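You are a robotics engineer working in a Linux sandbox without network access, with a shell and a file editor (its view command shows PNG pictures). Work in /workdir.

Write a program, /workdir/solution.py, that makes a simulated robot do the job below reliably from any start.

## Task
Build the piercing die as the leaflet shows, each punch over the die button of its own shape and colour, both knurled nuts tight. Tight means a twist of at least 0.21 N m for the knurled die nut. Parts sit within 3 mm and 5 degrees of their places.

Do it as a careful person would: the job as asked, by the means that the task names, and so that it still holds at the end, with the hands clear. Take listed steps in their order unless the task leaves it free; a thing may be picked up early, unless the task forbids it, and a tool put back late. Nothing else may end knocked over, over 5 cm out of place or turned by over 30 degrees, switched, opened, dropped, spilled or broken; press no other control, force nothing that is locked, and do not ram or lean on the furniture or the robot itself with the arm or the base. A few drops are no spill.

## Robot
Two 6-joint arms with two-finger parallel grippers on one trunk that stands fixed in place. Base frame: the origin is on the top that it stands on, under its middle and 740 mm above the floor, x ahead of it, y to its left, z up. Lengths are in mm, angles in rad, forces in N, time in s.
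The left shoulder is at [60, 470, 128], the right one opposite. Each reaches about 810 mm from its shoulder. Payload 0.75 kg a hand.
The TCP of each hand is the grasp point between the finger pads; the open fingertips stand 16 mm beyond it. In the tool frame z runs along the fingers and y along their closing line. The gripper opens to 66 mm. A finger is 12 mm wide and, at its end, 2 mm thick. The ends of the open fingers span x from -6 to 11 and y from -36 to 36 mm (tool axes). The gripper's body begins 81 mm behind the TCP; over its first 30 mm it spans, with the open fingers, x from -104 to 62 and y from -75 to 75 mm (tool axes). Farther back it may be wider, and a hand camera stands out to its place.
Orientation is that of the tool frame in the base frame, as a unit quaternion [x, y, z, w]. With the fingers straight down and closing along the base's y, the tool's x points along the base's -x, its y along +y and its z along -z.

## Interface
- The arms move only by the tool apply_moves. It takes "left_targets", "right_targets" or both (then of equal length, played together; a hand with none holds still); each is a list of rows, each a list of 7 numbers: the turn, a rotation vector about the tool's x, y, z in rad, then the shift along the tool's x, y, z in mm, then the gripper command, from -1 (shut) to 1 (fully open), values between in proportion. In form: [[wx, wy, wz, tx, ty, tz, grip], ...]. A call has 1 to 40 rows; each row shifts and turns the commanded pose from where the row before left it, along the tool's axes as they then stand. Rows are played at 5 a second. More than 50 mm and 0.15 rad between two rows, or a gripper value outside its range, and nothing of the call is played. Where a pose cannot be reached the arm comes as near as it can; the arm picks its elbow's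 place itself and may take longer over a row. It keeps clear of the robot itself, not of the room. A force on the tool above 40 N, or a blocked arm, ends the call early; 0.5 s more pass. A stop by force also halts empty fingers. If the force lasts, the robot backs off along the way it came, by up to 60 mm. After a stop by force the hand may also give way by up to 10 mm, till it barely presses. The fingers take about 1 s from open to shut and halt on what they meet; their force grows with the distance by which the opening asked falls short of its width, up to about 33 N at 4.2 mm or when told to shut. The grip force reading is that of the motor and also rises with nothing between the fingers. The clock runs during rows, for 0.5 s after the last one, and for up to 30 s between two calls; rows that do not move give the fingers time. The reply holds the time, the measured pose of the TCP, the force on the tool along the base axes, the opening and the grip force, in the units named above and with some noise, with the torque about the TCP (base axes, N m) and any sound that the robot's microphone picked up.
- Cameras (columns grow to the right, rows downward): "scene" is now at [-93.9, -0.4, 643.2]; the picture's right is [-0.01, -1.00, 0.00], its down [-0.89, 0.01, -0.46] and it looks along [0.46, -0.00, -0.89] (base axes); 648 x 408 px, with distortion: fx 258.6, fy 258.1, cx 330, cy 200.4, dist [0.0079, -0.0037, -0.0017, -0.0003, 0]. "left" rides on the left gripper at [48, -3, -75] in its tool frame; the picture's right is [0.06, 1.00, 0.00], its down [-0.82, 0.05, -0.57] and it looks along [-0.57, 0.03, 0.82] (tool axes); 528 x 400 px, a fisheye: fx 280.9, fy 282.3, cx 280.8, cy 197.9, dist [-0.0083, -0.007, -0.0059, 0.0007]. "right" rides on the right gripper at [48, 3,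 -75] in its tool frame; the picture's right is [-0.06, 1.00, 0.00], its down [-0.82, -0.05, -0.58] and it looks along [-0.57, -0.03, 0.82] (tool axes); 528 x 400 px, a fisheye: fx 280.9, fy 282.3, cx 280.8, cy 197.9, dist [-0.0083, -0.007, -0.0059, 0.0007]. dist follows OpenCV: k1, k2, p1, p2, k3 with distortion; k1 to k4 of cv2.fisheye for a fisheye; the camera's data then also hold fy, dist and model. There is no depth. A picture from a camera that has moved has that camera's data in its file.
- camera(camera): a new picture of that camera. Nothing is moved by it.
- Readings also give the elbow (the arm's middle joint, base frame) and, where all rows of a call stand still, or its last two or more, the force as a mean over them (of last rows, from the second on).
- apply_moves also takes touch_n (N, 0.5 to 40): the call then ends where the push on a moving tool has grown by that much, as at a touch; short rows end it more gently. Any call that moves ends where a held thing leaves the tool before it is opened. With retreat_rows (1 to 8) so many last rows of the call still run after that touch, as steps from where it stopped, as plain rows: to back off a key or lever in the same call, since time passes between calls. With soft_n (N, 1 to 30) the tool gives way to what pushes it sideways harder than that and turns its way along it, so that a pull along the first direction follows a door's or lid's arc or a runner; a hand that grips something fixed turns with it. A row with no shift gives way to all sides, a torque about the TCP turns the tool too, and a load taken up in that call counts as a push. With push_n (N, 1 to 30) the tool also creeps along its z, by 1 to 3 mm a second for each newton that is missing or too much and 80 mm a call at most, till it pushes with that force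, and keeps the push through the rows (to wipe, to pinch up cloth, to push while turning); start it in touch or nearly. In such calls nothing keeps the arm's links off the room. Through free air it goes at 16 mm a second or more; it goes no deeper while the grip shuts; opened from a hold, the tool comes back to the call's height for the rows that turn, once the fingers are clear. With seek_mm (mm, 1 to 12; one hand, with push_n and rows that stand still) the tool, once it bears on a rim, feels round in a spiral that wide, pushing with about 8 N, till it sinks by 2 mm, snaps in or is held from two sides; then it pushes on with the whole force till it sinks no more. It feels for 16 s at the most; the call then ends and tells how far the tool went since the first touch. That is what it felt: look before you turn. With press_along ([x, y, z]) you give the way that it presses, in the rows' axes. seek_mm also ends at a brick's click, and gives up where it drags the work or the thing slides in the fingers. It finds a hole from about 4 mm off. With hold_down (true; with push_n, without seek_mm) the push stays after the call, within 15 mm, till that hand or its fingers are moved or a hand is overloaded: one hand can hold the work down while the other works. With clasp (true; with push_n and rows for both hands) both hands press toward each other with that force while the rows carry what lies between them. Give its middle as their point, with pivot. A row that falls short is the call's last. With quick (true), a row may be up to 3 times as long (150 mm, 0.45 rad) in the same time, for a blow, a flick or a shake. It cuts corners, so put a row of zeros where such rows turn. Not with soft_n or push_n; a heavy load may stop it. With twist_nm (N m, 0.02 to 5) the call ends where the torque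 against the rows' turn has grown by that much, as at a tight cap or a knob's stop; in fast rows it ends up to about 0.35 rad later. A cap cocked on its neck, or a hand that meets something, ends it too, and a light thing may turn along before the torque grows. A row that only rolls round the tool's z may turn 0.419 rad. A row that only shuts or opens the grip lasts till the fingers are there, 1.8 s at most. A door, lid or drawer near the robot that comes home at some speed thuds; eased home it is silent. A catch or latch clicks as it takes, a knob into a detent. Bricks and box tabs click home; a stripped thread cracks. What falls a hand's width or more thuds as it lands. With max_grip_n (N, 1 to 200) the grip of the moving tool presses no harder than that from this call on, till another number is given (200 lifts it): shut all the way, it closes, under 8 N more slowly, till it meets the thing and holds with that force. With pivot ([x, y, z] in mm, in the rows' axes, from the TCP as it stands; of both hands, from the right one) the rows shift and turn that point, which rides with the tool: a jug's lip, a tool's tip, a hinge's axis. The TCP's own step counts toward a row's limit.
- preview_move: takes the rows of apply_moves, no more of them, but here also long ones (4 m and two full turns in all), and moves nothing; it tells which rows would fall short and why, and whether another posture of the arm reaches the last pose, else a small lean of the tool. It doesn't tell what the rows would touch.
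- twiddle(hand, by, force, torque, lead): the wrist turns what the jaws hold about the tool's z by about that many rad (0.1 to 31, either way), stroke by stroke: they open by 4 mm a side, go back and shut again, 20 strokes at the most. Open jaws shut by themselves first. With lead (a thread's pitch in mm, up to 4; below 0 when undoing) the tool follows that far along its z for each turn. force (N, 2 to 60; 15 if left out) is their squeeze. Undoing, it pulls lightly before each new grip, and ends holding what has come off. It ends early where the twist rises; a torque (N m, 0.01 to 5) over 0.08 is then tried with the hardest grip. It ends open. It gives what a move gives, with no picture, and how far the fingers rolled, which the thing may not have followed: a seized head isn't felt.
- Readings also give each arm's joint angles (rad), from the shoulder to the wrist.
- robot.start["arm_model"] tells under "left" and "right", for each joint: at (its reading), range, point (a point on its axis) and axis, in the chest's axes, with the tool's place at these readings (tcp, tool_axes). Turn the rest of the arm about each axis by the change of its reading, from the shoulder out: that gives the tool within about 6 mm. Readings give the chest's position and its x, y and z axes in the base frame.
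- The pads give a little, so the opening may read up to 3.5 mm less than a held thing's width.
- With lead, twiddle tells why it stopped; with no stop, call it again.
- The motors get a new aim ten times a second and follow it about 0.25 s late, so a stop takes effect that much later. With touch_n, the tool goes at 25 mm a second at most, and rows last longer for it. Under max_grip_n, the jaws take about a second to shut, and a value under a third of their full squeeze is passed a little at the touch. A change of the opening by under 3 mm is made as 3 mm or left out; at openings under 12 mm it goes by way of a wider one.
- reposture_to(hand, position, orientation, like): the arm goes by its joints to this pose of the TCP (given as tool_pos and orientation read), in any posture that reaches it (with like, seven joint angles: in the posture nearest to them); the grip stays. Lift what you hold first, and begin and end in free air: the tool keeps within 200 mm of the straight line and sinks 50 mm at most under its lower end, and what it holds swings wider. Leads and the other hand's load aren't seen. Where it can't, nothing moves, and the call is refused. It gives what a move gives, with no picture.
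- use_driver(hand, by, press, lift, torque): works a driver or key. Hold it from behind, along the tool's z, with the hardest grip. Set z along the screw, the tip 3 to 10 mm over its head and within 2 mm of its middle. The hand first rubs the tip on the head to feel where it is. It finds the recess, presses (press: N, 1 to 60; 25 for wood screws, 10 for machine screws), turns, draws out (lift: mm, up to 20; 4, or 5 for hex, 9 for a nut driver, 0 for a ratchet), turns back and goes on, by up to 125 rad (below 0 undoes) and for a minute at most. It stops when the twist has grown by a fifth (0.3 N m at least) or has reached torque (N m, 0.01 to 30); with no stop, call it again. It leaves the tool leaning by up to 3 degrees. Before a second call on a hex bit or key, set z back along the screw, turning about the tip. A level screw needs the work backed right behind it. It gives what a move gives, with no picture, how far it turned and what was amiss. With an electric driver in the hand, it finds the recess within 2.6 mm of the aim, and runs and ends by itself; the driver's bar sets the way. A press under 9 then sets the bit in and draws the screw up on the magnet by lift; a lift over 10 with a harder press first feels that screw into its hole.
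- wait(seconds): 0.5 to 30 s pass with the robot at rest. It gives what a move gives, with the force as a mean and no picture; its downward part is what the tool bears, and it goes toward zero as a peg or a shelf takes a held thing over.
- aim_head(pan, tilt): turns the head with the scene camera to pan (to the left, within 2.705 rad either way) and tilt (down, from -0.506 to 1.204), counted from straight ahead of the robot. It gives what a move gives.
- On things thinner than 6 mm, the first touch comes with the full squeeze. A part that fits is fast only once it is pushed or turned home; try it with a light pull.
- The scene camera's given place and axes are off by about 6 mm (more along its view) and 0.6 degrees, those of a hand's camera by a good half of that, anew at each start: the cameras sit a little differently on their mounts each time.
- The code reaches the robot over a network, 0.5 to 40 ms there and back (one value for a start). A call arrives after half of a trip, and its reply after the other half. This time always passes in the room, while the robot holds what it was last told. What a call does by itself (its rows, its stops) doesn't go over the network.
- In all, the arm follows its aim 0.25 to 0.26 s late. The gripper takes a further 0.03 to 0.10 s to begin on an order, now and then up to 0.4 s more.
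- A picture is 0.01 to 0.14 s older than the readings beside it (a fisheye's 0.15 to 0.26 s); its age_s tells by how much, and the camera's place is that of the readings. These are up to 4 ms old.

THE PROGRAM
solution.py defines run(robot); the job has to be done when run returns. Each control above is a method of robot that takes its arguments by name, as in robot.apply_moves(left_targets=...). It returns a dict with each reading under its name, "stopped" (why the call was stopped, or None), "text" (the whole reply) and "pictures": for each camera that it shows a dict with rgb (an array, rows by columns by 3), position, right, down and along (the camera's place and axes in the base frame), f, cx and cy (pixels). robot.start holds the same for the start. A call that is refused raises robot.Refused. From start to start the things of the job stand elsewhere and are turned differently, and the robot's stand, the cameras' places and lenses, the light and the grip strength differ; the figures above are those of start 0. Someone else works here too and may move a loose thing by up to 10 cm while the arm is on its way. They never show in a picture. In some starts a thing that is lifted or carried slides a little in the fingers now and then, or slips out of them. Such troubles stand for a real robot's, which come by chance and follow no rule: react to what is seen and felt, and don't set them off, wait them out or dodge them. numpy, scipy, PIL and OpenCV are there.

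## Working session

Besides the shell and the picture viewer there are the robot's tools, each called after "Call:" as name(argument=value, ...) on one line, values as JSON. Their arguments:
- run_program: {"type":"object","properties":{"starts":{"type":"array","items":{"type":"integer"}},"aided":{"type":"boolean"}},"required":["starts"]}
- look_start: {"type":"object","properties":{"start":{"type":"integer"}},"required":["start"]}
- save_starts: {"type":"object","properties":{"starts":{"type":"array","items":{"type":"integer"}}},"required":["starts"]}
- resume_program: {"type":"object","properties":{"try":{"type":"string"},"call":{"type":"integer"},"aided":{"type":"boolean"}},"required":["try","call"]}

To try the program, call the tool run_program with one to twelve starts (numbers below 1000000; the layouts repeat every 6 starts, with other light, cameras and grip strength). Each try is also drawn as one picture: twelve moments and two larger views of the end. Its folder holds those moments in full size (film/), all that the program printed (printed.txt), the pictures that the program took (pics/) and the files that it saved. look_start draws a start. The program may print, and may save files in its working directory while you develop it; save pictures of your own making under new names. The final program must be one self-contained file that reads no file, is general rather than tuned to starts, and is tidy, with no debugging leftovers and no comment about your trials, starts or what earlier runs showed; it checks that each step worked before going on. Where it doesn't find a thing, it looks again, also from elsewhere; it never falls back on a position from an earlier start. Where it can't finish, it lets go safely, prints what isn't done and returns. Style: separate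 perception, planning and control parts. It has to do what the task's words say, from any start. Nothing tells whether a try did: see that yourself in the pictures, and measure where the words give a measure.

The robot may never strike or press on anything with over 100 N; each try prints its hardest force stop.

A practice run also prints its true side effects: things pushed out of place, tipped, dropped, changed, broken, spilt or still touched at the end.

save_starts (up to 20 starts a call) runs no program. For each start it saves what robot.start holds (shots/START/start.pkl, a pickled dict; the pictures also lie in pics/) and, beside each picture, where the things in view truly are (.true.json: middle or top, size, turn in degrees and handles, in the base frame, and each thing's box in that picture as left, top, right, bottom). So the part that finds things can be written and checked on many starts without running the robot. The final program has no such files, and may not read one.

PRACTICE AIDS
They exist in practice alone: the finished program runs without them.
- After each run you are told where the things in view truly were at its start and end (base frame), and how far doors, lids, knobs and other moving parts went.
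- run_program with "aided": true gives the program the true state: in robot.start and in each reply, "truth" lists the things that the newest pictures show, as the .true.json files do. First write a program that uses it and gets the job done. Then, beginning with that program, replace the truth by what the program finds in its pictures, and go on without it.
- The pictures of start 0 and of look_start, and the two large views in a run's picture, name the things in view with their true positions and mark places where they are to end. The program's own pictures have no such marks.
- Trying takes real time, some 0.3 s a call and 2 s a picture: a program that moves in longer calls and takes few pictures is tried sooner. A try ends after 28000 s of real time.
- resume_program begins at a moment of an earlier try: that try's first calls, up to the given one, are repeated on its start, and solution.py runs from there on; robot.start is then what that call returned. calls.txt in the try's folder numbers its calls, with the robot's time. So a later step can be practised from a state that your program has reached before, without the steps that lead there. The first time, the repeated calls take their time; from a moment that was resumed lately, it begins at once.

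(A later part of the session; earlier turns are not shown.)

```bash
cd /workdir && wc -l src/* && cat src/00_head* src/10_shapes*
```

```text
   128 src/00_head.py
   316 src/10_shapes.py
   223 src/20_perception.py
   169 src/25_survey.py
   214 src/30_arm.py
   202 src/35_world.py
   291 src/40_planning.py
   288 src/50_control.py
   282 src/55_skills.py
   126 src/60_job.py
  2239 total
"""Assemble the piercing die with two soft arms, guided by their cameras.

Lengths are in mm and angles in rad.  A pose is a 4 x 4 matrix, a twist is a
shift followed by a rotation vector.  The die's frame has x along the base
(round station at -x, cross station at +x), the stripper pins at -y and its
origin on the table.

Sections: geometry, part models, perception, arm model, planning, control, job.
"""
from collections import namedtuple
from functools import cached_property, lru_cache
from itertools import permutations, product

import cv2
import numpy as np
from scipy.ndimage import gaussian_filter1d
from scipy.spatial import ConvexHull

DEG = np.pi / 180
UP = np.array([0.0, 0.0, 1.0])


class Setback(Exception):
    """A step did not work out; it may be tried again."""


# ================================================================= geometry

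def frame(rotation=None, position=(0, 0, 0)):
    pose = np.eye(4)
    if rotation is not None:
        pose[:3, :3] = rotation
    pose[:3, 3] = position
    return pose


def rotation_of(vector):
    return cv2.Rodrigues(np.array(vector, float))[0]


def vector_of(rotation):
    skew = np.array([rotation[2, 1] - rotation[1, 2], rotation[0, 2] - rotation[2, 0],
                     rotation[1, 0] - rotation[0, 1]]) / 2
    sine, cosine = np.linalg.norm(skew), (np.trace(rotation) - 1) / 2
    if sine > 1e-4:
        return skew / sine * np.arctan2(sine, cosine)
    return skew if cosine > 0 else cv2.Rodrigues(np.array(rotation))[0].ravel()


def nearest_rotation(matrix):
    left, _, right = np.linalg.svd(matrix)
    return left @ right


def quaternion_rotation(quaternion):
    axis, sine = np.array(quaternion[:3], float), np.linalg.norm(quaternion[:3])
    return rotation_of(axis * 2 * np.arctan2(sine, quaternion[3]) / max(sine, 1e-12))


def rotation_quaternion(rotation):
    vector = vector_of(rotation)
    angle = np.linalg.norm(vector)
    return [*(vector * np.sin(angle / 2) / max(angle, 1e-12)).tolist(), float(np.cos(angle / 2))]


def shift(x=0.0, y=0.0, z=0.0):
    return frame(position=(x, y, z))


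def turn(x=0.0, y=0.0, z=0.0):
    return frame(rotation_of((x, y, z)))


def planar(x, y, yaw=0.0, z=0.0):
    return frame(rotation_of((0, 0, yaw)), (x, y, z))


def invert(pose):
    return frame(pose[:3, :3].T, -pose[:3, :3].T @ pose[:3, 3])


def carry(pose, points):
    return np.asarray(points, float) @ pose[:3, :3].T + pose[:3, 3]


def from_twist(twist):
    return frame(rotation_of(twist[3:]), twist[:3])


def to_twist(pose):
    return np.r_[pose[:3, 3], vector_of(pose[:3, :3])]


def about(pivot, twist):
    """The motion that applies a twist in the axes of a pivot frame."""
    return pivot @ from_twist(twist) @ invert(pivot)


def adjoint(pose):
    """Maps small twists from a frame's own axes to its parent's."""
    rotation, (x, y, z) = pose[:3, :3], pose[:3, 3]
    matrix = np.zeros((6, 6))
    matrix[:3, :3] = matrix[3:, 3:] = rotation
    matrix[:3, 3:] = np.array([[0, -z, y], [z, 0, -x], [-y, x, 0]]) @ rotation
    return matrix


def heading(pose):
    """The turn about the vertical, read from the y axis so that a lean does not matter."""
    return np.arctan2(-pose[0, 1], pose[1, 1])


def tilt(pose):
    return np.arccos(np.clip(pose[2, 2], -1, 1))


def wrap(angle, period=2 * np.pi):
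    return (angle + period / 2) % period - period / 2


def distance(first, second):
    return float(np.linalg.norm(first[:3, 3] - second[:3, 3]))


def spread(across, up, lean, yaw):
    """Covariance of a twist from its standard deviations."""
    return np.diag(np.array([across, across, up, lean, lean, yaw]) ** 2 + 1e-10)


# ============================================================== part models

BASE_TOP, BLOCK_TOP, PIN_TOP = 22.0, 35.0, 50.0
STATION_X = {'round': -34.0, 'diamond': 0.0, 'cross': 34.0}
PILLAR_X, STUD_X, PIN_X, PIN_Y = 85.0, 58.0, 58.0, -10.0
BEVEL = 0.6
TIP_X, TIP_Z = 3.4, 16.0


def rectangle(length, width, corner=0.0, x=0.0, y=0.0):
    a, b = length / 2, width / 2
    half = [(a, corner - b), (a, b - corner), (a - corner, b), (corner - a, b)] if corner \
        else [(a, -b), (a, b)]
    return np.vstack([half, -np.array(half)]) + (x, y)


def polygon(diameter, sides, x=0.0, y=0.0, phase=0.0):
    angles = phase + np.arange(sides) * 2 * np.pi / sides
    return np.c_[np.cos(angles), np.sin(angles)] * diameter / 2 + (x, y)


def cross(span, arm, x=0.0):
    a, b = span / 2, arm / 2
    half = [(a, -b), (a, b), (b, b), (b, a), (-b, a), (-b, b)]
    return np.vstack([half, -np.array(half)]) + (x, 0)


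Solid = namedtuple('Solid', 'normals offsets centre radius corners')
Edges = namedtuple('Edges', 'points tangents rises labels')


def convex(corners):
    """The convex solid that has these corners."""
    corners = np.asarray(corners, float)
    planes = np.unique(np.round(ConvexHull(corners).equations, 5) + 0.0, axis=0)
    centre = (corners.min(0) + corners.max(0)) / 2
    return Solid(planes[:, :3], -planes[:, 3], centre, np.linalg.norm(corners - centre, axis=1).max(), corners)


class Shape:
    """The visible edges of a thing, true to within its roughness, and the convex solids that it fills."""

    def __init__(self, spacing=1.5, most_per_line=200, roughness=0.0):
        self.spacing, self.most_per_line, self.roughness = spacing, most_per_line, roughness
        self.pieces, self.rods, self.solids = [], [], []

    def _add(self, points, tangents, rise, label):
        count = len(points)
        self.pieces.append(Edges(points, tangents, np.full(count, float(rise)), np.full(count, label)))

    def line(self, start, end, rise=0.0, label='edge'):
        """A straight edge; rise is the height of a parallel edge that may be taken for it."""
        start, end = np.array(start, float), np.array(end, float)
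        length = np.linalg.norm(end - start)
        count = int(np.clip((length - 2) / self.spacing, 1, self.most_per_line))
        along = (1 + (length - 2) * (np.arange(count) + 0.5) / count) / length
        self._add(start + along[:, None] * (end - start),
                  np.tile((end - start) / length, (count, 1)), rise, label)

    def outline(self, corners, z, rise=0.0, label='edge'):
        for start, end in zip(corners, np.roll(corners, -1, 0)):
            self.line((*start, z), (*end, z), rise, label)

    def rim(self, diameter, z, x=0.0, y=0.0, rise=0.0, label='edge'):
        count = max(12, int(np.pi * diameter / self.spacing))
        ring = polygon(2, count)
        self._add(np.c_[ring * diameter / 2 + (x, y), np.full(count, z)],
                  np.c_[-ring[:, 1], ring[:, 0], np.zeros(count)], rise, label)

    def fill(self, corners, low, high):
        self.hull([(*corner, z) for corner in corners for z in (low, high)])

    def hull(self, corners):
        self.solids.append(convex(corners))

    def block(self, corners, low, high, uprights=True, label='edge'):
        self.outline(corners, high, label=label)
        self.outline(corners, low, high - low, label)
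        self.fill(corners, low, high)
        for corner in corners if uprights else ():
            self.line((*corner, low), (*corner, high), label=label)

    def plate(self, length, width, corner, height):
        """A slab with cut corners and a bevel round its top."""
        top = rectangle(length - 2 * BEVEL, width - 2 * BEVEL, corner)
        self.outline(top, height)
        self.outline(rectangle(length, width, corner), 1.5, height)
        self.fill(top, 0, height - BEVEL)

    def rod(self, diameter, low, high, x=0.0, y=0.0, top=None, foot=None, label='edge'):
        """A cylinder; top and foot are the diameters of its end faces, 0 if they don't show."""
        top, foot = (diameter if end is None else end for end in (top, foot))
        if top:
            self.rim(top, high, x, y, label=label)
        if foot:
            self.rim(foot, low, x, y, high - low, label)
        self.rods.append((x, y, diameter / 2, low, high, label))
        self.fill(polygon(diameter, 16, x, y), low, high)

    def station(self, kind, z, x=0.0, play=0.0):
        """The opening that a punch goes through."""
        if kind == 'round':
            self.rim(14.8 + play, z, x, label=kind)
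        elif kind == 'diamond':
            self.outline(polygon(18.6 + 1.4 * play, 4, x), z, label=kind)
        else:
            self.outline(cross(16.7 + play, 8.2 + play, x), z, label=kind)

    @cached_property
    def fixed_edges(self):
        return Edges(*(np.concatenate(column) for column in zip(*self.pieces)))

    def edges(self, eye):
        """All edges, with the outlines of the cylinders as they look from eye."""
        pieces = [self.fixed_edges]
        for x, y, radius, low, high, label in self.rods:
            away = max(np.hypot(eye[0] - x, eye[1] - y), 1.001 * radius)
            bearing = np.arctan2(eye[1] - y, eye[0] - x)
            heights = np.arange(low + 1.5, high - 1, self.spacing)
            count = len(heights)
            for angle in bearing + np.arccos(radius / away) * np.array([-1, 1]):
                foot = (x + radius * np.cos(angle), y + radius * np.sin(angle))
                pieces.append(Edges(np.c_[np.tile(foot, (count, 1)), heights], np.tile(UP, (count, 1)),
                                    np.zeros(count), np.full(count, label)))
        return Edges(*(np.concatenate(column) for column in zip(*pieces)))

    @cached_property
    def corners(self):
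        return np.vstack([solid.corners for solid in self.solids])

    @cached_property
    def bounds(self):
        return self.corners.min(0), self.corners.max(0)

    @property
    def middle(self):
        return np.mean(self.bounds, 0)

    @property
    def height(self):
        return self.bounds[1][2]


def base_shape():
    shape = Shape(2.0)
    shape.plate(216.6, 96.2, 7.7, BASE_TOP)
    for x in STATION_X.values():
        shape.outline(rectangle(25.9, 25.9, x=x), BASE_TOP, label='pocket')
    for side in (-1, 1):
        shape.rim(17, BASE_TOP, side * PILLAR_X, label='bore')
        shape.block(rectangle(13.3, 41.5, x=side * 58.2), BASE_TOP, BLOCK_TOP)
        shape.rim(5.7, PIN_TOP - 0.4, side * PIN_X, PIN_Y, label='pin')
        shape.fill(polygon(7, 8, side * PIN_X, PIN_Y), BLOCK_TOP, PIN_TOP - 0.4)
        for y in (-35.1, 35.1):
            shape.block(polygon(12.6, 6, side * 94.2, y, np.pi / 2), BASE_TOP, BASE_TOP + 2, False, 'bolt')
    return shape


def rack_shape():
    shape = Shape(2.0)
    shape.plate(202, 39.4, 3.0, 33)
    for side in (-1, 1):
        shape.block(rectangle(16, 38, x=side * 109), 0, 4, False)
    return shape


def pillar_shape():
    shape = Shape()
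    shape.rod(15.9, 1.5, 99.6, top=0)
    shape.rim(15.9, 99.6, rise=2)
    shape.rim(13.8, 101.4)
    shape.fill(polygon(13.8, 12), 0, 101.4)
    return shape


def button_shape(kind):
    shape = Shape(1.2)
    shape.block(rectangle(24.2, 24.2), 0.4, 19)
    shape.station(kind, 19, play=-0.8)
    return shape


def stripper_shape():
    shape = Shape(1.5, 36)
    shape.plate(132.3, 42, 3.7, 10)
    for kind, x in STATION_X.items():
        shape.station(kind, 9.8, x, -0.8)
    for side in (-1, 1):
        shape.rim(8.3, 9.8, side * PIN_X, PIN_Y, label='pin')
    return shape


def spring_shape():
    shape = Shape(1.2, roughness=0.4)
    shape.rod(26.6, 1.8, 43.3)
    shape.rim(16.2, 43.3, label='bore')
    return shape


def punch_plate_shape():
    shape = Shape(1.5, 44)
    shape.plate(202.3, 40, 5.6, 12)
    for kind, x in STATION_X.items():
        shape.station(kind, 12.4, x, 0.6)
    for side in (-1, 1):
        shape.rim(16.2, 11.6, side * PILLAR_X, label='bore')
        shape.rod(7.6, 12, 46.5, side * STUD_X, top=6, foot=0, label='stud')
    return shape


def punch_shape(kind):
    shape = Shape(1.0)
    shape.rod(22, 40, 50, top=21.5)
    if kind == 'round':
        shape.rod(13.6, 0, 40, top=0, label='shank')
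    else:
        shape.block(polygon(17.4, 4) if kind == 'diamond' else rectangle(15.8, 7.2), 0, 40, label='shank')
    if kind == 'cross':
        shape.block(rectangle(7.2, 15.8), 0, 40, label='shank')
    return shape


def shoe_shape():
    shape = Shape(1.2, 36)
    shape.plate(202.3, 40, 5.6, 12)
    for side in (-1, 1):
        shape.rim(16.2, 11.3, side * PILLAR_X, label='bore')
        shape.rim(9.2, 11.3, side * STUD_X, label='bore')
    shape.rod(18.4, 12, 31.5)
    shape.rim(16.8, 32.6)
    return shape


def nut_shape():
    shape = Shape(1.2, roughness=0.15)
    shape.rod(27.4, 7.5, 19)
    shape.rim(8.6, 19, label='bore')
    shape.rod(18, 0, 7.5, top=0)
    return shape


def robot_shape(shoulders):
    """The head's pole and the feet of the arms."""
    shape = Shape()
    shape.fill(polygon(104, 16), 0, 40)
    shape.fill(rectangle(72, 72), 0, 80)
    shape.hull([(x, y, 0) for x in (-26, 26) for y in (-24, 24)]
               + [(x, y, 400) for x in (-120, -45) for y in (-20, 20)])
    for x, y, _ in shoulders:
        shape.fill(rectangle(204, 204, 58, x, y), 0, 22)
        shape.fill(polygon(160, 16, x, y), 0, 170)
        shape.fill(rectangle(150, 110, x=x - 125, y=y), 0, 90)
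    return shape


@lru_cache(maxsize=128)
def finger_shape(gap):
    """Both fingers in the tool's frame; the solids are a little oversize."""
    shape = Shape()
    for side in (-1, 1):
        def at(x, y, z):
            return (x + TIP_X, side * (y + gap / 2), z)
        shape.line(at(2, 0, 16), at(-5, 0, 16.4))
        shape.line(at(-5, 0, 16.4), at(-25.5, 5.6, -40))
        shape.line(at(4.9, 1.7, 16), at(12, 17.5, -20))
        shape.hull([at(x, y, 17) for x in (-6, 6) for y in (-0.5, 2.7)]
                   + [at(x, y, -22) for x in (-20, 13.5) for y in (3.2, 19.5)]
                   + [at(x, y, -38) for x in (-26, 17) for y in (4.8, 23)])
        shape.hull([at(x, y, -38) for x in (-26, 20) for y in (4.8, 24)]
                   + [at(x, y, z) for x in (-31, 30) for y in (5.5, 27) for z in (-46, -62)])
    return shape


def toppled(degrees, height, spin=0.0):
    """The pose of a part that has fallen over, with the middle of its foot at that height."""
    return shift(z=height) @ turn(y=degrees * DEG) @ turn(z=spin * DEG)


# turns: how many equal positions a kind has about its upright axis, 0 for any.
# closings: in how many directions the jaws can close on it, 0 for any.
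# width: how wide it is where the fingers take it.  tips: how high above its foot they may end, the best first.
# falls: how it may come to lie.  reversible: whether either end may be its top.
Kind = namedtuple('Kind', 'name shape tint turns closings width tips mass falls reversible',
                  defaults=(0, (), 0, (), False))

BASE = Kind('die base', base_shape(), 'light', 1, 0)
RACK = Kind('rack', rack_shape(), 'cream', 2, 0)
PILLAR = Kind('pillar', pillar_shape(), 'metal', 0, 0, 16, (52, 68, 84), 0.15, [toppled(90, 8)], True)
STRIPPER = Kind('stripper', stripper_shape(), 'bronze', 1, 2, 42, (2,), 0.2)
SPRING = Kind('spring', spring_shape(), 'red', 0, 0, 27, (27,), 0.05, [toppled(90, 13.5)], True)
PLATE = Kind('punch plate', punch_plate_shape(), 'light', 1, 2, 40, (2.2,), 0.3)
SHOE = Kind('top shoe', shoe_shape(), 'blue', 2, 2, 40, (2.2,), 0.3)
NUT = Kind('nut', nut_shape(), 'dark', 0, 0, 27.5, (7.5,), 0.04, [toppled(90, 13.8), toppled(180, 19)])
STATION_TINTS = {'round': 'yellow', 'diamond': 'dark', 'cross': 'blue'}
PUNCH_FALLS = {'round': [toppled(84, 6.8)], 'diamond': [toppled(83, 6.1, 45)],
               'cross': [toppled(85.5, 7.9), toppled(85.5, 8.1, 45)]}
BUTTONS = {name: Kind(name + ' button', button_shape(name), tint, 4, 4, 24, (8.5,), 0.05, [toppled(90, 12)], True)
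           for name, tint in STATION_TINTS.items()}
PUNCHES = {name: Kind(name + ' punch', punch_shape(name), tint, 0 if name == 'round' else 4, 0, 22, (42,), 0.05,
                      PUNCH_FALLS[name]) for name, tint in STATION_TINTS.items()}
RACK_SOCKETS = [shift(x, 0, 5) for x in (-81, -41, 0, 41, 81)]

# place: where a part ends, in the die's frame.  entry: how far above that it first engages.
Seat = namedtuple('Seat', 'kind place entry')
SIDES = (-1, 1)
STEPS = [
    [Seat(PILLAR, shift(side * PILLAR_X, 0, 4), 18) for side in SIDES],
    [Seat(BUTTONS[name], shift(x, 0, 12), 10) for name, x in STATION_X.items()],
    [Seat(STRIPPER, shift(0, 0, BLOCK_TOP), 15)],
    [Seat(SPRING, shift(side * PILLAR_X, 0, BASE_TOP), 83) for side in SIDES],
    [Seat(PLATE, shift(0, 0, 67), 38)],
    [Seat(PUNCHES[name], shift(x, 0, 39), 40) for name, x in STATION_X.items()],
    [Seat(SHOE, shift(0, 0, 89), 24)],
    [Seat(NUT, shift(side * STUD_X, 0, 101), 12) for side in SIDES],
]
```

```bash
cd /workdir && cat src/35_world* src/40_planning*
```

```text
# ==================================================== what is known of the table

STOCK = [seat.kind for seats in STEPS for seat in seats]
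RACKED = [PILLAR, PILLAR, *PUNCHES.values()]
POOR_FIT, GOOD_FIT, SURE_FIT = 0.35, 0.45, 0.5


def kept_level(old, new, point):
    """The old pose, slid and turned on its support until a point of the thing is in line with the new pose's."""
    start, end = carry(old, point), carry(new, point)
    return planar(*end[:2], heading(new @ invert(old))) @ shift(*-start[:2]) @ old


class Thing:
    """A part, and what is known of its place.  A lost one keeps the pose where it was last known to be."""

    def __init__(self, kind, pose, lost=False):
        self.kind, self.pose, self.lost = kind, pose, lost
        self.seat = None
        self.tight = False
        self.seen_by = None
        self.shunned = []

    @property
    def body(self):
        return Body(self.kind.shape, self.pose)

    @property
    def middle(self):
        return carry(self.pose, self.kind.shape.middle)

    @property
    def upright(self):
        return tilt(self.pose) < 0.3


class World:
    """The die, the rack and the parts.  The die, as the head first saw it, is the reference for all."""

    def __init__(self, shoulders):
        self.robot = Body(robot_shape(shoulders), np.eye(4))
        self.die = self.rack = None
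        self.things = []
        self.table_top = None
        self.pin_scores = np.zeros(2)

    def bodies(self, *without):
        fixed = [self.robot, Body(BASE.shape, self.die), Body(RACK.shape, self.rack)] if self.things else [self.robot]
        return fixed + [thing.body for thing in self.things if thing not in without and not thing.lost]

    def near(self, pose, *without):
        return [body for body in self.bodies(*without)[1:] if distance(body.pose, pose) < 190]

    def vacant(self, seats):
        return [seat for seat in seats if not any(thing.seat is seat for thing in self.things)]

    def berth(self, thing):
        """The rack's socket or the die's seat that a thing is in or over, as a Seat in the base frame; or None."""
        berths = [seat._replace(place=self.die @ seat.place) for seats in STEPS for seat in self.vacant(seats)]
        berths += [Seat(kind, self.rack @ socket, RACK.shape.height - socket[2, 3])
                   for kind, socket in product(RACKED, RACK_SOCKETS)]
        return next((berth for berth in berths if berth.kind is thing.kind and thing.upright
                     and np.linalg.norm((berth.place - thing.pose)[:2, 3]) < 14), None)

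    def depth_of(self, thing):
        """How far a thing has to be drawn straight up before it is free."""
        berth = self.berth(thing)
        return max(0.0, berth.place[2, 3] + berth.entry - thing.pose[2, 3]) if berth else 0.0

    def survey(self, view):
        """Find everything in a picture from the head; a part that does not show counts as lost."""
        survey = Survey(view, [self.robot])
        finds = survey.share_out([BASE]) + survey.share_out([RACK, STRIPPER, PLATE, SHOE])
        places = {find.kind.name: find.pose for find in finds}
        if BASE.name not in places or RACK.name not in places:
            raise Setback('the die and the rack are not both in view')
        self.die, self.rack = places[BASE.name], places[RACK.name]
        finds += survey.rack_contents(self.rack, RACKED)
        finds += survey.share_out([SPRING, SPRING, NUT, NUT, *BUTTONS.values()])
        self.table_top = survey.table_top([find.pose for find in finds])
        self.things = [Thing(kind, self.die, lost=True) for kind in STOCK]
        for find in finds:
            for thing in [thing for thing in self.things if thing.lost and thing.kind is find.kind][:1]:
                thing.pose, thing.lost = find.pose, False

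    def search(self, view, thing):
        """Where in a view a lost thing might stand or lie on the table, the likeliest first."""
        finds = Survey(view, self.bodies()).candidates(thing.kind, [np.eye(4), *thing.kind.falls], 2)
        trace('search', thing.kind.name, *(f'{carry(f.pose, f.kind.shape.middle).round()} t{tilt(f.pose) / DEG:.0f} m{f.merit:.2f} q{f.quality:.2f};' for f in finds[:4]))  #dev
        if finds: trace_fit('search ' + thing.kind.name, view, thing.kind.shape, thing.pose, Fit(finds[0].pose, finds[0].quality, 0, 0, 0), self.near(finds[0].pose))  #dev
        return finds

    def search_berth(self, view, thing):
        """Whether a lost thing shows in the berth that it was last at; if so, it is lost no more."""
        berth = self.berth(thing)
        if berth:
            place = planar(*berth.place[:2, 3], heading(thing.pose), berth.place[2, 3])
            fits = [locate(view, thing.kind.shape, shift(z=depth) @ place, spread(1, 3, 0.03, 0.03), self.near(place))
                    for depth in np.arange(0, berth.entry + 8, 8)]
            fit = max(fits, key=lambda fit: fit.quality)
            trace_fit('berth ' + thing.kind.name, view, thing.kind.shape, place, fit, self.near(place))  #dev
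            if fit.quality > SURE_FIT and fit.count > 20:
                thing.pose, thing.lost = shift(z=max(0, (fit.pose - place)[2, 3])) @ place, False
        return not thing.lost

    def sight_die(self, arm, picture):
        """Teach an arm where it truly is, from a picture that shows the die."""
        view, tool = arm.view(picture), arm.pose
        others = self.near(self.die)[1:]
        fit = locate(view, BASE.shape, self.die, arm.calibration.doubt(arm.joints, self.die), others)
        trace_fit('die', view, BASE.shape, self.die, fit, others)  #dev
        if fit.quality < GOOD_FIT or fit.count < 40:
            return None
        arm.calibration.learn(arm.joints, self.die @ invert(fit.pose) @ tool, self.die, fit.information)
        arm.carry_load()
        return fit

    def weigh_pins(self, view):
        """Gather evidence on which of the die's long sides the pins are."""
        for k, die in enumerate((self.die, self.die @ turn(z=np.pi))):
            fit = align(view, BASE.shape, die, die, die, spread(0.3, 0.3, 0.001, 0.001), reaches=(2,))
            self.pin_scores[k] += np.sum(fit.scores.get('pin', 0))

    def orient_die(self):
        trace('pins', self.pin_scores)  #dev
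        if self.pin_scores[1] > self.pin_scores[0]:
            self.die, self.pin_scores = self.die @ turn(z=np.pi), self.pin_scores[::-1]

    def examine(self, arm, picture, thing):
        """Find a resting thing near where it is believed to be; returns its pose as the arm reckons it, or None."""
        kind, view, pivot = thing.kind, arm.view(picture), frame(position=thing.middle)
        size = np.ptp(carry(thing.pose, kind.shape.corners), axis=0)[:2].max()
        may_turn = bool(kind.closings) if abs(thing.pose[2, 2]) > 0.9 else True
        spins = [0.0]
        if thing.seen_by == arm.side:
            doubt = spread(1.5, 0, 0, min(0.04, 2 / size) * may_turn)
        else:
            doubt = spread(5, 0, 0, min(0.12, 8 / size) * may_turn)
            if kind.closings and thing.upright:
                spins = {1: [0.0, np.pi], 4: [0.0, -np.pi / 6, np.pi / 6]}.get(kind.turns, spins)
        covariance, others = doubt + arm.calibration.doubt(arm.joints, pivot), self.near(thing.pose, thing)
        fits = [locate(view, kind.shape, thing.pose @ turn(z=spin), covariance, others, pivot) for spin in spins]
        fit = max(fits, key=lambda fit: fit.quality + label_score(fit, 'pin', 'round', 'cross'))
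        trace_fit(kind.name, view, kind.shape, thing.pose, fit, others)  #dev
        if fit.quality < GOOD_FIT:
            return None
        thing.pose, thing.seen_by = kept_level(thing.pose, fit.pose, kind.shape.middle), arm.side
        return fit.pose

    def examine_load(self, arm, picture, fresh=False):
        """Find how the held thing sits in the fingers; returns whether it shows there.

        One picture tells depth poorly, so the simplest account that fits is taken: the thing
        has stayed, or it has slid straight down, or it has also swung about the closing line.
        """
        thing, view, tool = arm.load, arm.view(picture), arm.pose
        kind, others = thing.kind, self.near(thing.pose, thing)
        pads = carry(tool, (TIP_X, 0, TIP_Z - 4))
        pivot = planar(*pads[:2], heading(tool), pads[2])
        keyed = kind.turns and not kind.closings and thing.upright and not fresh

        def account(across, down, swing):
            deviations = np.array([across, 0.5, down, 0.002, swing, 0.05 if keyed else 0.008])
            return locate(view, kind.shape, thing.pose, np.diag(deviations ** 2), others, pivot)

        fits = [account(0.8 if fresh else 0.03, 0.01, 0.001), account(0.01, 3, 0.001), account(0.15, 3, 0.06)]
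        if max(fit.quality for fit in fits) < SURE_FIT:
            fits.append(account(3, 5, 0.2))
        fit = next(fit for fit in fits if fit.quality > max(fit.quality for fit in fits) - 0.09)
        trace('  load', ['stayed', 'SLID', 'SWUNG', 'WIDE'][[f is fit for f in fits].index(True)], [round(f.quality, 2) for f in fits], (to_twist(invert(pivot) @ fit.pose @ invert(thing.pose) @ pivot) / (1, 1, 1, DEG, DEG, DEG)).round(1))  #dev
        trace_fit('held ' + kind.name, view, kind.shape, thing.pose, fit, others)  #dev
        if fit.quality > POOR_FIT:
            arm.held = invert(tool) @ fit.pose
            arm.carry_load()
        return fit.quality > POOR_FIT

    def is_home(self, view, thing):
        """Whether a thing shows at its pose, and not clearly better higher up or askew."""
        kind, others = thing.kind, self.near(self.die, thing)
        home, free = (locate(view, kind.shape, thing.pose, spread(0.6, up, lean, 0.03 * bool(kind.turns)), others)
                      for up, lean in ((0.3, 0.003), (4, 0.03)))
        trace_fit('seated ' + kind.name, view, kind.shape, thing.pose, home, others)  #dev
        trace_fit('free ' + kind.name, view, kind.shape, thing.pose, free, others)  #dev
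        astray = (free.pose - thing.pose)[2, 3] > 3 or tilt(free.pose) > 4 * DEG
        return free.quality > POOR_FIT and (not astray or home.quality > free.quality - 0.12)

    def play(self, arm, picture, seat):
        """How far the parts that guide a seat's part lie from their places, as a motion of the seat."""
        leading = PILLAR if seat.kind in (SPRING, PLATE) else PLATE
        guides = [thing for thing in self.things if thing.seat and thing.kind is leading
                  and (seat.kind is not SPRING or distance(thing.seat.place, seat.place) < 40)]
        view, twists = arm.view(picture), []
        for guide in guides:
            doubt = spread(0.2, 0.05, 0.008, 0) if leading is PILLAR else spread(0.8, 0.1, 0.001, 0.005)
            place = self.die @ guide.seat.place
            fit = locate(view, leading.shape, place, doubt, self.near(self.die, guide))
            trace_fit('guide ' + leading.name, view, leading.shape, place, fit, self.near(self.die, guide))  #dev
            if fit.quality > GOOD_FIT and fit.count > 20:
                guide.pose = kept_level(place, fit.pose, (0, 0, leading.shape.height))
            twists.append([*(guide.pose - place)[:3, 3], 0, 0, heading(guide.pose @ invert(place)) * (leading is PLATE)])
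        return about(frame(position=self.die[:3, 3]), np.mean(twists, 0)) if twists else np.eye(4)

# ================================================================= planning

OPEN_GAP = 66.0
DOWN = turn(y=np.pi)
FINGER_SECTIONS = np.array([(16, -1.6, 8.4, 0, 2.5), (-22, -16, 16.5, 3.7, 19), (-38, -22, 20, 5.3, 23),
                            (-46, -27, 33, 5.5, 27), (-70, -27, 33, 5.5, 27)])
HAND_BOXES = [((-33, 33), (-76, 76), (-115, -70)), ((-38, 38), (-40, 40), (-235, -115)),
              ((38, 66), (-14, 14), (-100, -68)), ((-104, -33), (-30, 30), (-125, -81))]
TRANSIT_MARGIN, TRANSIT_HEADROOM = 14, 22


def hand_at(place, lean=0.0):
    """The tool's pose with its fingertips at place, pointing down and leaning about their closing line."""
    return place @ DOWN @ turn(y=lean) @ shift(-TIP_X, 0, -TIP_Z)


def looking_at(point, reach, yaw, lean=0.0):
    """The tool's pose that shows a point from that far off, in the part of the picture free of fingers."""
    axes = planar(0, 0, yaw) @ DOWN @ turn(y=lean)
    return shift(*point) @ axes @ shift(reach * np.sin(0.3) - 48, 0, 75 - reach * np.cos(0.3))


def between(start, end, stride=25.0, swing=0.12):
    """Evenly spaced poses from just after start to end."""
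    vector = vector_of(start[:3, :3].T @ end[:3, :3])
    count = int(max(1, np.ceil(distance(start, end) / stride), np.ceil(np.linalg.norm(vector) / swing)))
    return [frame(start[:3, :3] @ rotation_of(vector * share), start[:3, 3] + share * (end - start)[:3, 3])
            for share in np.arange(1, count + 1) / count]


def box_points(spans, spacing):
    axes = [np.linspace(low, high, int(np.ceil((high - low) / spacing)) + 1) for low, high in spans]
    points = np.stack(np.meshgrid(*axes, indexing='ij'), -1).reshape(-1, 3)
    return points[((points == points.min(0)) | (points == points.max(0))).any(1)]


@lru_cache(maxsize=64)
def hand_points(gap):
    """Points on the outside of the hand, in the tool's frame."""
    points = [box_points(spans, 12) for spans in HAND_BOXES]
    for z in np.arange(16, -70, -4.0):
        x0, x1, y0, y1 = (np.interp(-z, -FINGER_SECTIONS[:, 0], column) for column in FINGER_SECTIONS.T[1:])
        for side in SIDES:
            points.append(box_points(((x0, x1), (y0 + gap / 2, y1 + gap / 2), (z, z)), 6) * (1, side, 1))
    return np.vstack(points)


def load_points(kind, held):
    """Points on the outside of a held part, in the tool's frame."""
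    return carry(held, np.vstack([kind.shape.fixed_edges.points[::3], kind.shape.corners]))


def pole_gap(points):
    """How near some points come to the head's pole, which leans back."""
    ahead = points[:, 0] - 24 + 0.12 * np.maximum(points[:, 2] - 80, 0)
    return np.hypot(np.maximum(ahead, 0), np.maximum(np.abs(points[:, 1]) - 23, 0)).min()


class Chart:
    """How high things stand above each spot of the table."""

    FINE = 2

    def __init__(self, bodies):
        self.heights = np.zeros(np.multiply(GRID.shape[:2], self.FINE), np.uint8)
        solids = [carry(pose, solid.corners) for shape, pose in bodies for solid in shape.solids]
        for corners in sorted(solids, key=lambda corners: corners[:, 2].max()):
            if corners[:, 2].max() < 255:
                paint(self.heights, cells(corners)[:, ::-1] * self.FINE, round(corners[:, 2].max()))
        self._grown = {}

    def shortfall(self, points, margin):
        """By how much some points would have to rise to clear all that lies within margin of them."""
        if margin not in self._grown:
            self._grown[margin] = cv2.dilate(self.heights, disc(round(margin / CELL * self.FINE)))
        at = np.clip(np.round(cells(points) * self.FINE).astype(int), 0, np.subtract(self.heights.shape, 1))
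        return float((self._grown[margin][at[:, 0], at[:, 1]] - points[:, 2]).max())

    def lift(self, pose, points):
        """How far to raise the tool from pose for it to travel freely."""
        return max(0.0, self.shortfall(carry(pose, points), TRANSIT_MARGIN) + TRANSIT_HEADROOM)


def posture(calibration, target):
    """The joints that put the tool at target with room to spare, or None."""
    kinematics = calibration.kinematics
    if kinematics.stretch(target) > 0.985:
        return None
    joints = calibration.solve(target, kinematics.seed(target))
    if joints is None or np.abs(joints[3]) > 1.3 or joints[4] < 0.2:
        return None
    return joints if (joints > kinematics.limits[:, 0] + 0.1).all() and (joints < kinematics.limits[:, 1] - 0.1).all() else None


def drawn_in(calibration, pose, stretch=0.96):
    """The pose, moved toward the shoulder until the arm needs no more than that share of its length."""
    kinematics = calibration.kinematics
    inward = (kinematics.shoulder - pose[:3, 3]) * (1, 1, 0)
    for _ in range(30):
        if kinematics.stretch(pose) > stretch:
            pose = shift(*(0.015 * inward)) @ pose
    return pose


def swing(calibration, postures):
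    """The tool's poses as the joints go evenly through some postures."""
    poses = []
    for start, end in zip(postures, postures[1:]):
        count = int(np.ceil(np.abs((end - start) / (0.055, 0.06, 0.07, 0.1, 0.1, 0.11)).max() + 1e-6))
        poses += [calibration.pose(start + (end - start) * k / count) for k in range(1, count + 1)]
    return poses


def routes(calibration, start, target, chart, points):
    """Ways for the tool from start to target: straight up, across by the joints, straight down."""
    clear = [shift(z=chart.lift(pose, points)) @ pose for pose in (start, target)]
    room = min(25, min(pole_gap(carry(pose, points)) for pose in (start, target)) - 2)
    for detour, (rise, stretch) in product((0, 70, 140), ((0, 0.985), (25, 0.96), (55, 0.96), (95, 0.96), (25, 0.85),
                                                         (70, 0.85), (70, 0.75), (130, 0.8))):
        top = max(pose[2, 3] for pose in clear) + rise
        raised = [drawn_in(calibration, shift(x=detour * (pose[0, 3] < 150), z=top - pose[2, 3] if rise else 0) @ pose, stretch)
                  for pose in clear]
        postures = [posture(calibration, pose) for pose in raised]
        if any(joints is None for joints in postures):
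            continue
        across = between(clear[0], raised[0]) + swing(calibration, postures) + between(raised[1], clear[1])
        swept = [carry(pose, points) for pose in across]
        if all(chart.shortfall(at, TRANSIT_MARGIN - 3) < 6 - TRANSIT_HEADROOM and pole_gap(at) > room for at in swept):
            poses = [start, *between(start, clear[0], 15), *across, *between(clear[1], target, 15)]
            yield [pose for before, pose in zip(poses, poses[1:]) if not np.allclose(before, pose, atol=2e-3)] or [target]


# A leg carries a part to goal; hold is the tool's pose in the part's frame.
Leg = namedtuple('Leg', 'side hold goal final cost')
BEARINGS = 24
LEANS = np.array([0, *(side * lean for lean in (10, 20, 30, 40, 50, 90, 130, 140) for side in SIDES)]) * DEG
RELAY_COST = 7.0
HOVER = 70


def grip_opening(kind):
    return kind.width + 12


def hold_of(kind, bearing, lean, tips):
    """The tool's pose in a part's frame.  Fingers that lean take it higher up and reach past its axis."""
    aslant = abs(np.sin(lean))
    place = planar(0, 0, bearing * 2 * np.pi / BEARINGS, tips + 4 * aslant + 3 * max(0, -np.cos(lean)))
    return hand_at(place, lean) @ shift(x=TIP_X if kind is NUT and not lean else 0, z=4 * aslant ** 4)


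class Planner:
    """Chooses arm and grasp for a part, and a stop on the table if no single grasp will do."""

    def __init__(self, calibrations, kind, others, table_top):
        self.calibrations, self.kind, self.table_top = calibrations, kind, table_top
        self.chart = Chart(others)
        self.hand = hand_points(grip_opening(kind))
        self.frontier = GRID[table_top][:, 0].max() + 20
        bearings = range(0, BEARINGS, BEARINGS // kind.closings if kind.closings else 1)
        self.holds = {grasp: hold_of(kind, *grasp) for grasp in product(bearings, LEANS, kind.tips)}

    def cost(self, side, pose, hold):
        """How awkward it is for an arm to hold the part like that at pose; inf if it can't."""
        calibration, tool = self.calibrations[side], pose @ hold
        slant = np.arccos(np.clip(-tool[2, 2], -1, 1))
        if slant > 53 * DEG or abs(tool[2, 1]) > 0.1 or calibration.kinematics.stretch(tool) > 0.975:
            return np.inf
        points = carry(tool, self.hand)
        gap = pole_gap(points)
        column = np.linalg.norm(points[:, :2] - calibration.kinematics.points[0, :2], axis=1).min()
        if gap < 12 or self.chart.shortfall(points, 1.5) > -1:
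            return np.inf
        loaded = np.vstack([self.hand, load_points(self.kind, invert(hold))])
        clear = shift(z=max(self.chart.lift(tool, loaded), 45)) @ tool
        if posture(calibration, clear) is None:
            return np.inf
        joints = posture(calibration, tool)
        if joints is None:
            return np.inf
        pivots = calibration.kinematics.chain(joints)[1]
        gap = min(gap, pole_gap(np.linspace(pivots[2], pivots[4], 12)) - 30)
        tight = sum(cost for margin, cost in ((4, 3), (7, 1), (12, 0.4)) if self.chart.shortfall(points, margin) > 0)
        sideways = np.hypot(*(carry(invert(pose), carry(tool, (48, 0, -75)))[:2]))
        return (tight + (slant / (20 * DEG)) ** 2 + (max(0, calibration.kinematics.stretch(clear) - 0.86) / 0.06) ** 2
                + (max(0, 35 - gap) / 12) ** 2 + (max(0, 45 - sideways) / 12) ** 2 + 0.03 * joints[5] ** 2
                + (max(0, 115 - column) / 15) ** 2 + 2 * joints[3] ** 2
                + (max(0, points[:, 0].max() - self.frontier) / 25) ** 2)

    def table(self, pose, steepest=np.pi):
        """The cost of every grasp on the part at pose."""
        costs = {(side, bearing, lean, tips): 0.5 * self.kind.tips.index(tips) + self.cost(side, pose, hold)
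                 for side, ((bearing, lean, tips), hold) in product(self.calibrations, self.holds.items())
                 if abs(lean) <= steepest}
        return {grasp: cost for grasp, cost in costs.items() if np.isfinite(cost)}

    def legs(self, takes, goal, puts, final):
        """All legs that join a way of taking the part with a way of putting it at goal, the best first."""
        period = BEARINGS // self.kind.turns if self.kind.turns else 1
        best = {}
        for (side, bearing, *rest), cost in puts.items():
            key = (side, bearing % period, *rest)
            best[key] = min(best.get(key, (np.inf, 0)), (cost, bearing))
        legs = []
        for (side, bearing, *rest), cost in takes.items():
            if (side, bearing % period, *rest) in best:
                more, ending = best[(side, bearing % period, *rest)]
                spin = turn(z=(ending - bearing) * 2 * np.pi / BEARINGS)
                legs.append(Leg(side, self.holds[(bearing, *rest)], goal @ spin, final, cost + more))
        return sorted(legs, key=lambda leg: leg.cost)

    def spots(self, yaws, count, rest=np.eye(4)):
        """Free places on the table, in easy reach of both arms, where the part could be put."""
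        footprint = load_points(self.kind, rest) * (1, 1, 0)
        spots = []
        for x, y, yaw in product(range(90, 360, 15), range(-300, 301, 15), yaws):
            spot = planar(x, y, yaw)
            points = carry(spot, footprint)
            rows, columns = np.round(cells(points)).astype(int).T
            if self.chart.shortfall(points, 12) <= 0 and self.table_top[rows, columns].mean() > 0.9:
                reach = max(distance(spot, frame(position=calibration.kinematics.shoulder))
                            for calibration in self.calibrations.values())
                crowding = sum(30 for margin in (20, 30) if self.chart.shortfall(points, margin) > 0)
                spots.append((reach + crowding + max(0, 120 - pole_gap(points)), spot))
        chosen = []
        for _, spot in sorted(spots, key=lambda pair: pair[0]):
            if len(chosen) < count and all(distance(spot, other) > 50 or abs(heading(invert(other) @ spot)) > 0.3
                                           for other in chosen):
                chosen.append(spot)
        return [spot @ rest for spot in chosen]

    def resting_places(self, side, hold):
        """Where an arm can put down the part that it holds: standing if that can be done, else lying."""
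        places = []
        for rest in [np.eye(4), *self.kind.falls[:1]]:
            spots = self.spots(np.arange(12) * np.pi / 6, 60, rest)
            if rest[2, 2] < 0.9:
                spots = [spot @ turn(z=heading(hold) + half) for spot in spots for half in (0, np.pi)]
            costs = [self.cost(side, spot, hold) for spot in spots]
            places += [spots[k] for k in np.argsort(costs)[:3] if np.isfinite(costs[k])]
        return places

    def way_to(self, leg, pose, start, rise):
        """A way from start down to the part, if there is one and it leads on to the leg's goal; else None."""
        calibration = self.calibrations[leg.side]
        loaded = np.vstack([hand_points(round(self.kind.width)), load_points(self.kind, invert(leg.hold))])
        hover = drawn_in(calibration, shift(z=HOVER) @ pose @ leg.hold, 0.975)
        there, onward = (next(routes(calibration, first, last, self.chart, points), None) for first, last, points in (
            (start, hover, hand_points(66)), (hover, shift(z=rise) @ leg.goal @ leg.hold, loaded)))
        return there + between(hover, pose @ leg.hold) if there and onward else None

    def choose(self, pose, goal, passable, shunned=()):
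        """The best leg that is passable and unlike the shunned ones, or None."""
        def like(leg, others):
            return sum(leg.side == other.side and leg.final == other.final
                       and np.linalg.norm(to_twist(invert(leg.hold) @ other.hold)[3:]) < 0.2 for other in others)
        barred = []
        for leg in sorted(self.plan(pose, goal), key=lambda leg: leg.cost + 3 * like(leg, shunned)):
            if len(barred) < 16 and not like(leg, barred):
                if passable(leg):
                    return leg
                barred.append(leg)
        return None

    def plan(self, pose, goal):
        """First legs for getting the part from pose to goal, the best first."""
        legs = self.legs(self.table(pose, 0), goal, self.table(goal, 0), True)
        if legs and legs[0].cost < 0.7:
            return legs
        takes, puts = self.table(pose), self.table(goal, 0 if self.kind is NUT else np.pi)
        legs = self.legs(takes, goal, puts, True)
        relay = RELAY_COST * (2 if self.kind.shape.height > 2 * self.kind.width else 1)
        first, last = heading(pose), heading(goal)
        yaws = [first + share * wrap(last - first) for share in (0.5, 0.25, 0.75)] if self.kind.closings == 2 else [last]
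        for spot in self.spots(yaws, 3) if not legs or legs[0].cost > relay - 2 else ():
            stops = self.table(spot)
            for onward in self.legs(stops, goal, puts, True)[:1]:
                legs += [leg._replace(cost=leg.cost + relay + onward.cost) for leg in self.legs(takes, spot, stops, False)]
        if tilt(pose) > 0.3 and len(legs) < 3:
            legs += self.turnings(takes, self.kind.falls[0] if pose[2, 2] < -0.9 else pose)
        return sorted(legs, key=lambda leg: leg.cost)

    def turnings(self, takes, lying):
        """Legs that lay a fallen part where and how it can be stood up from."""
        legs = []
        for spot in self.spots(np.arange(6) * np.pi / 3, 12, shift(*-lying[:2, 3]) @ lying):
            for onward in sorted(self.table(spot, 1).values())[:1]:
                legs += [leg._replace(cost=leg.cost + 4 * RELAY_COST + onward)
                         for leg in self.legs(takes, spot, self.table(spot), False)]
        return legs
```

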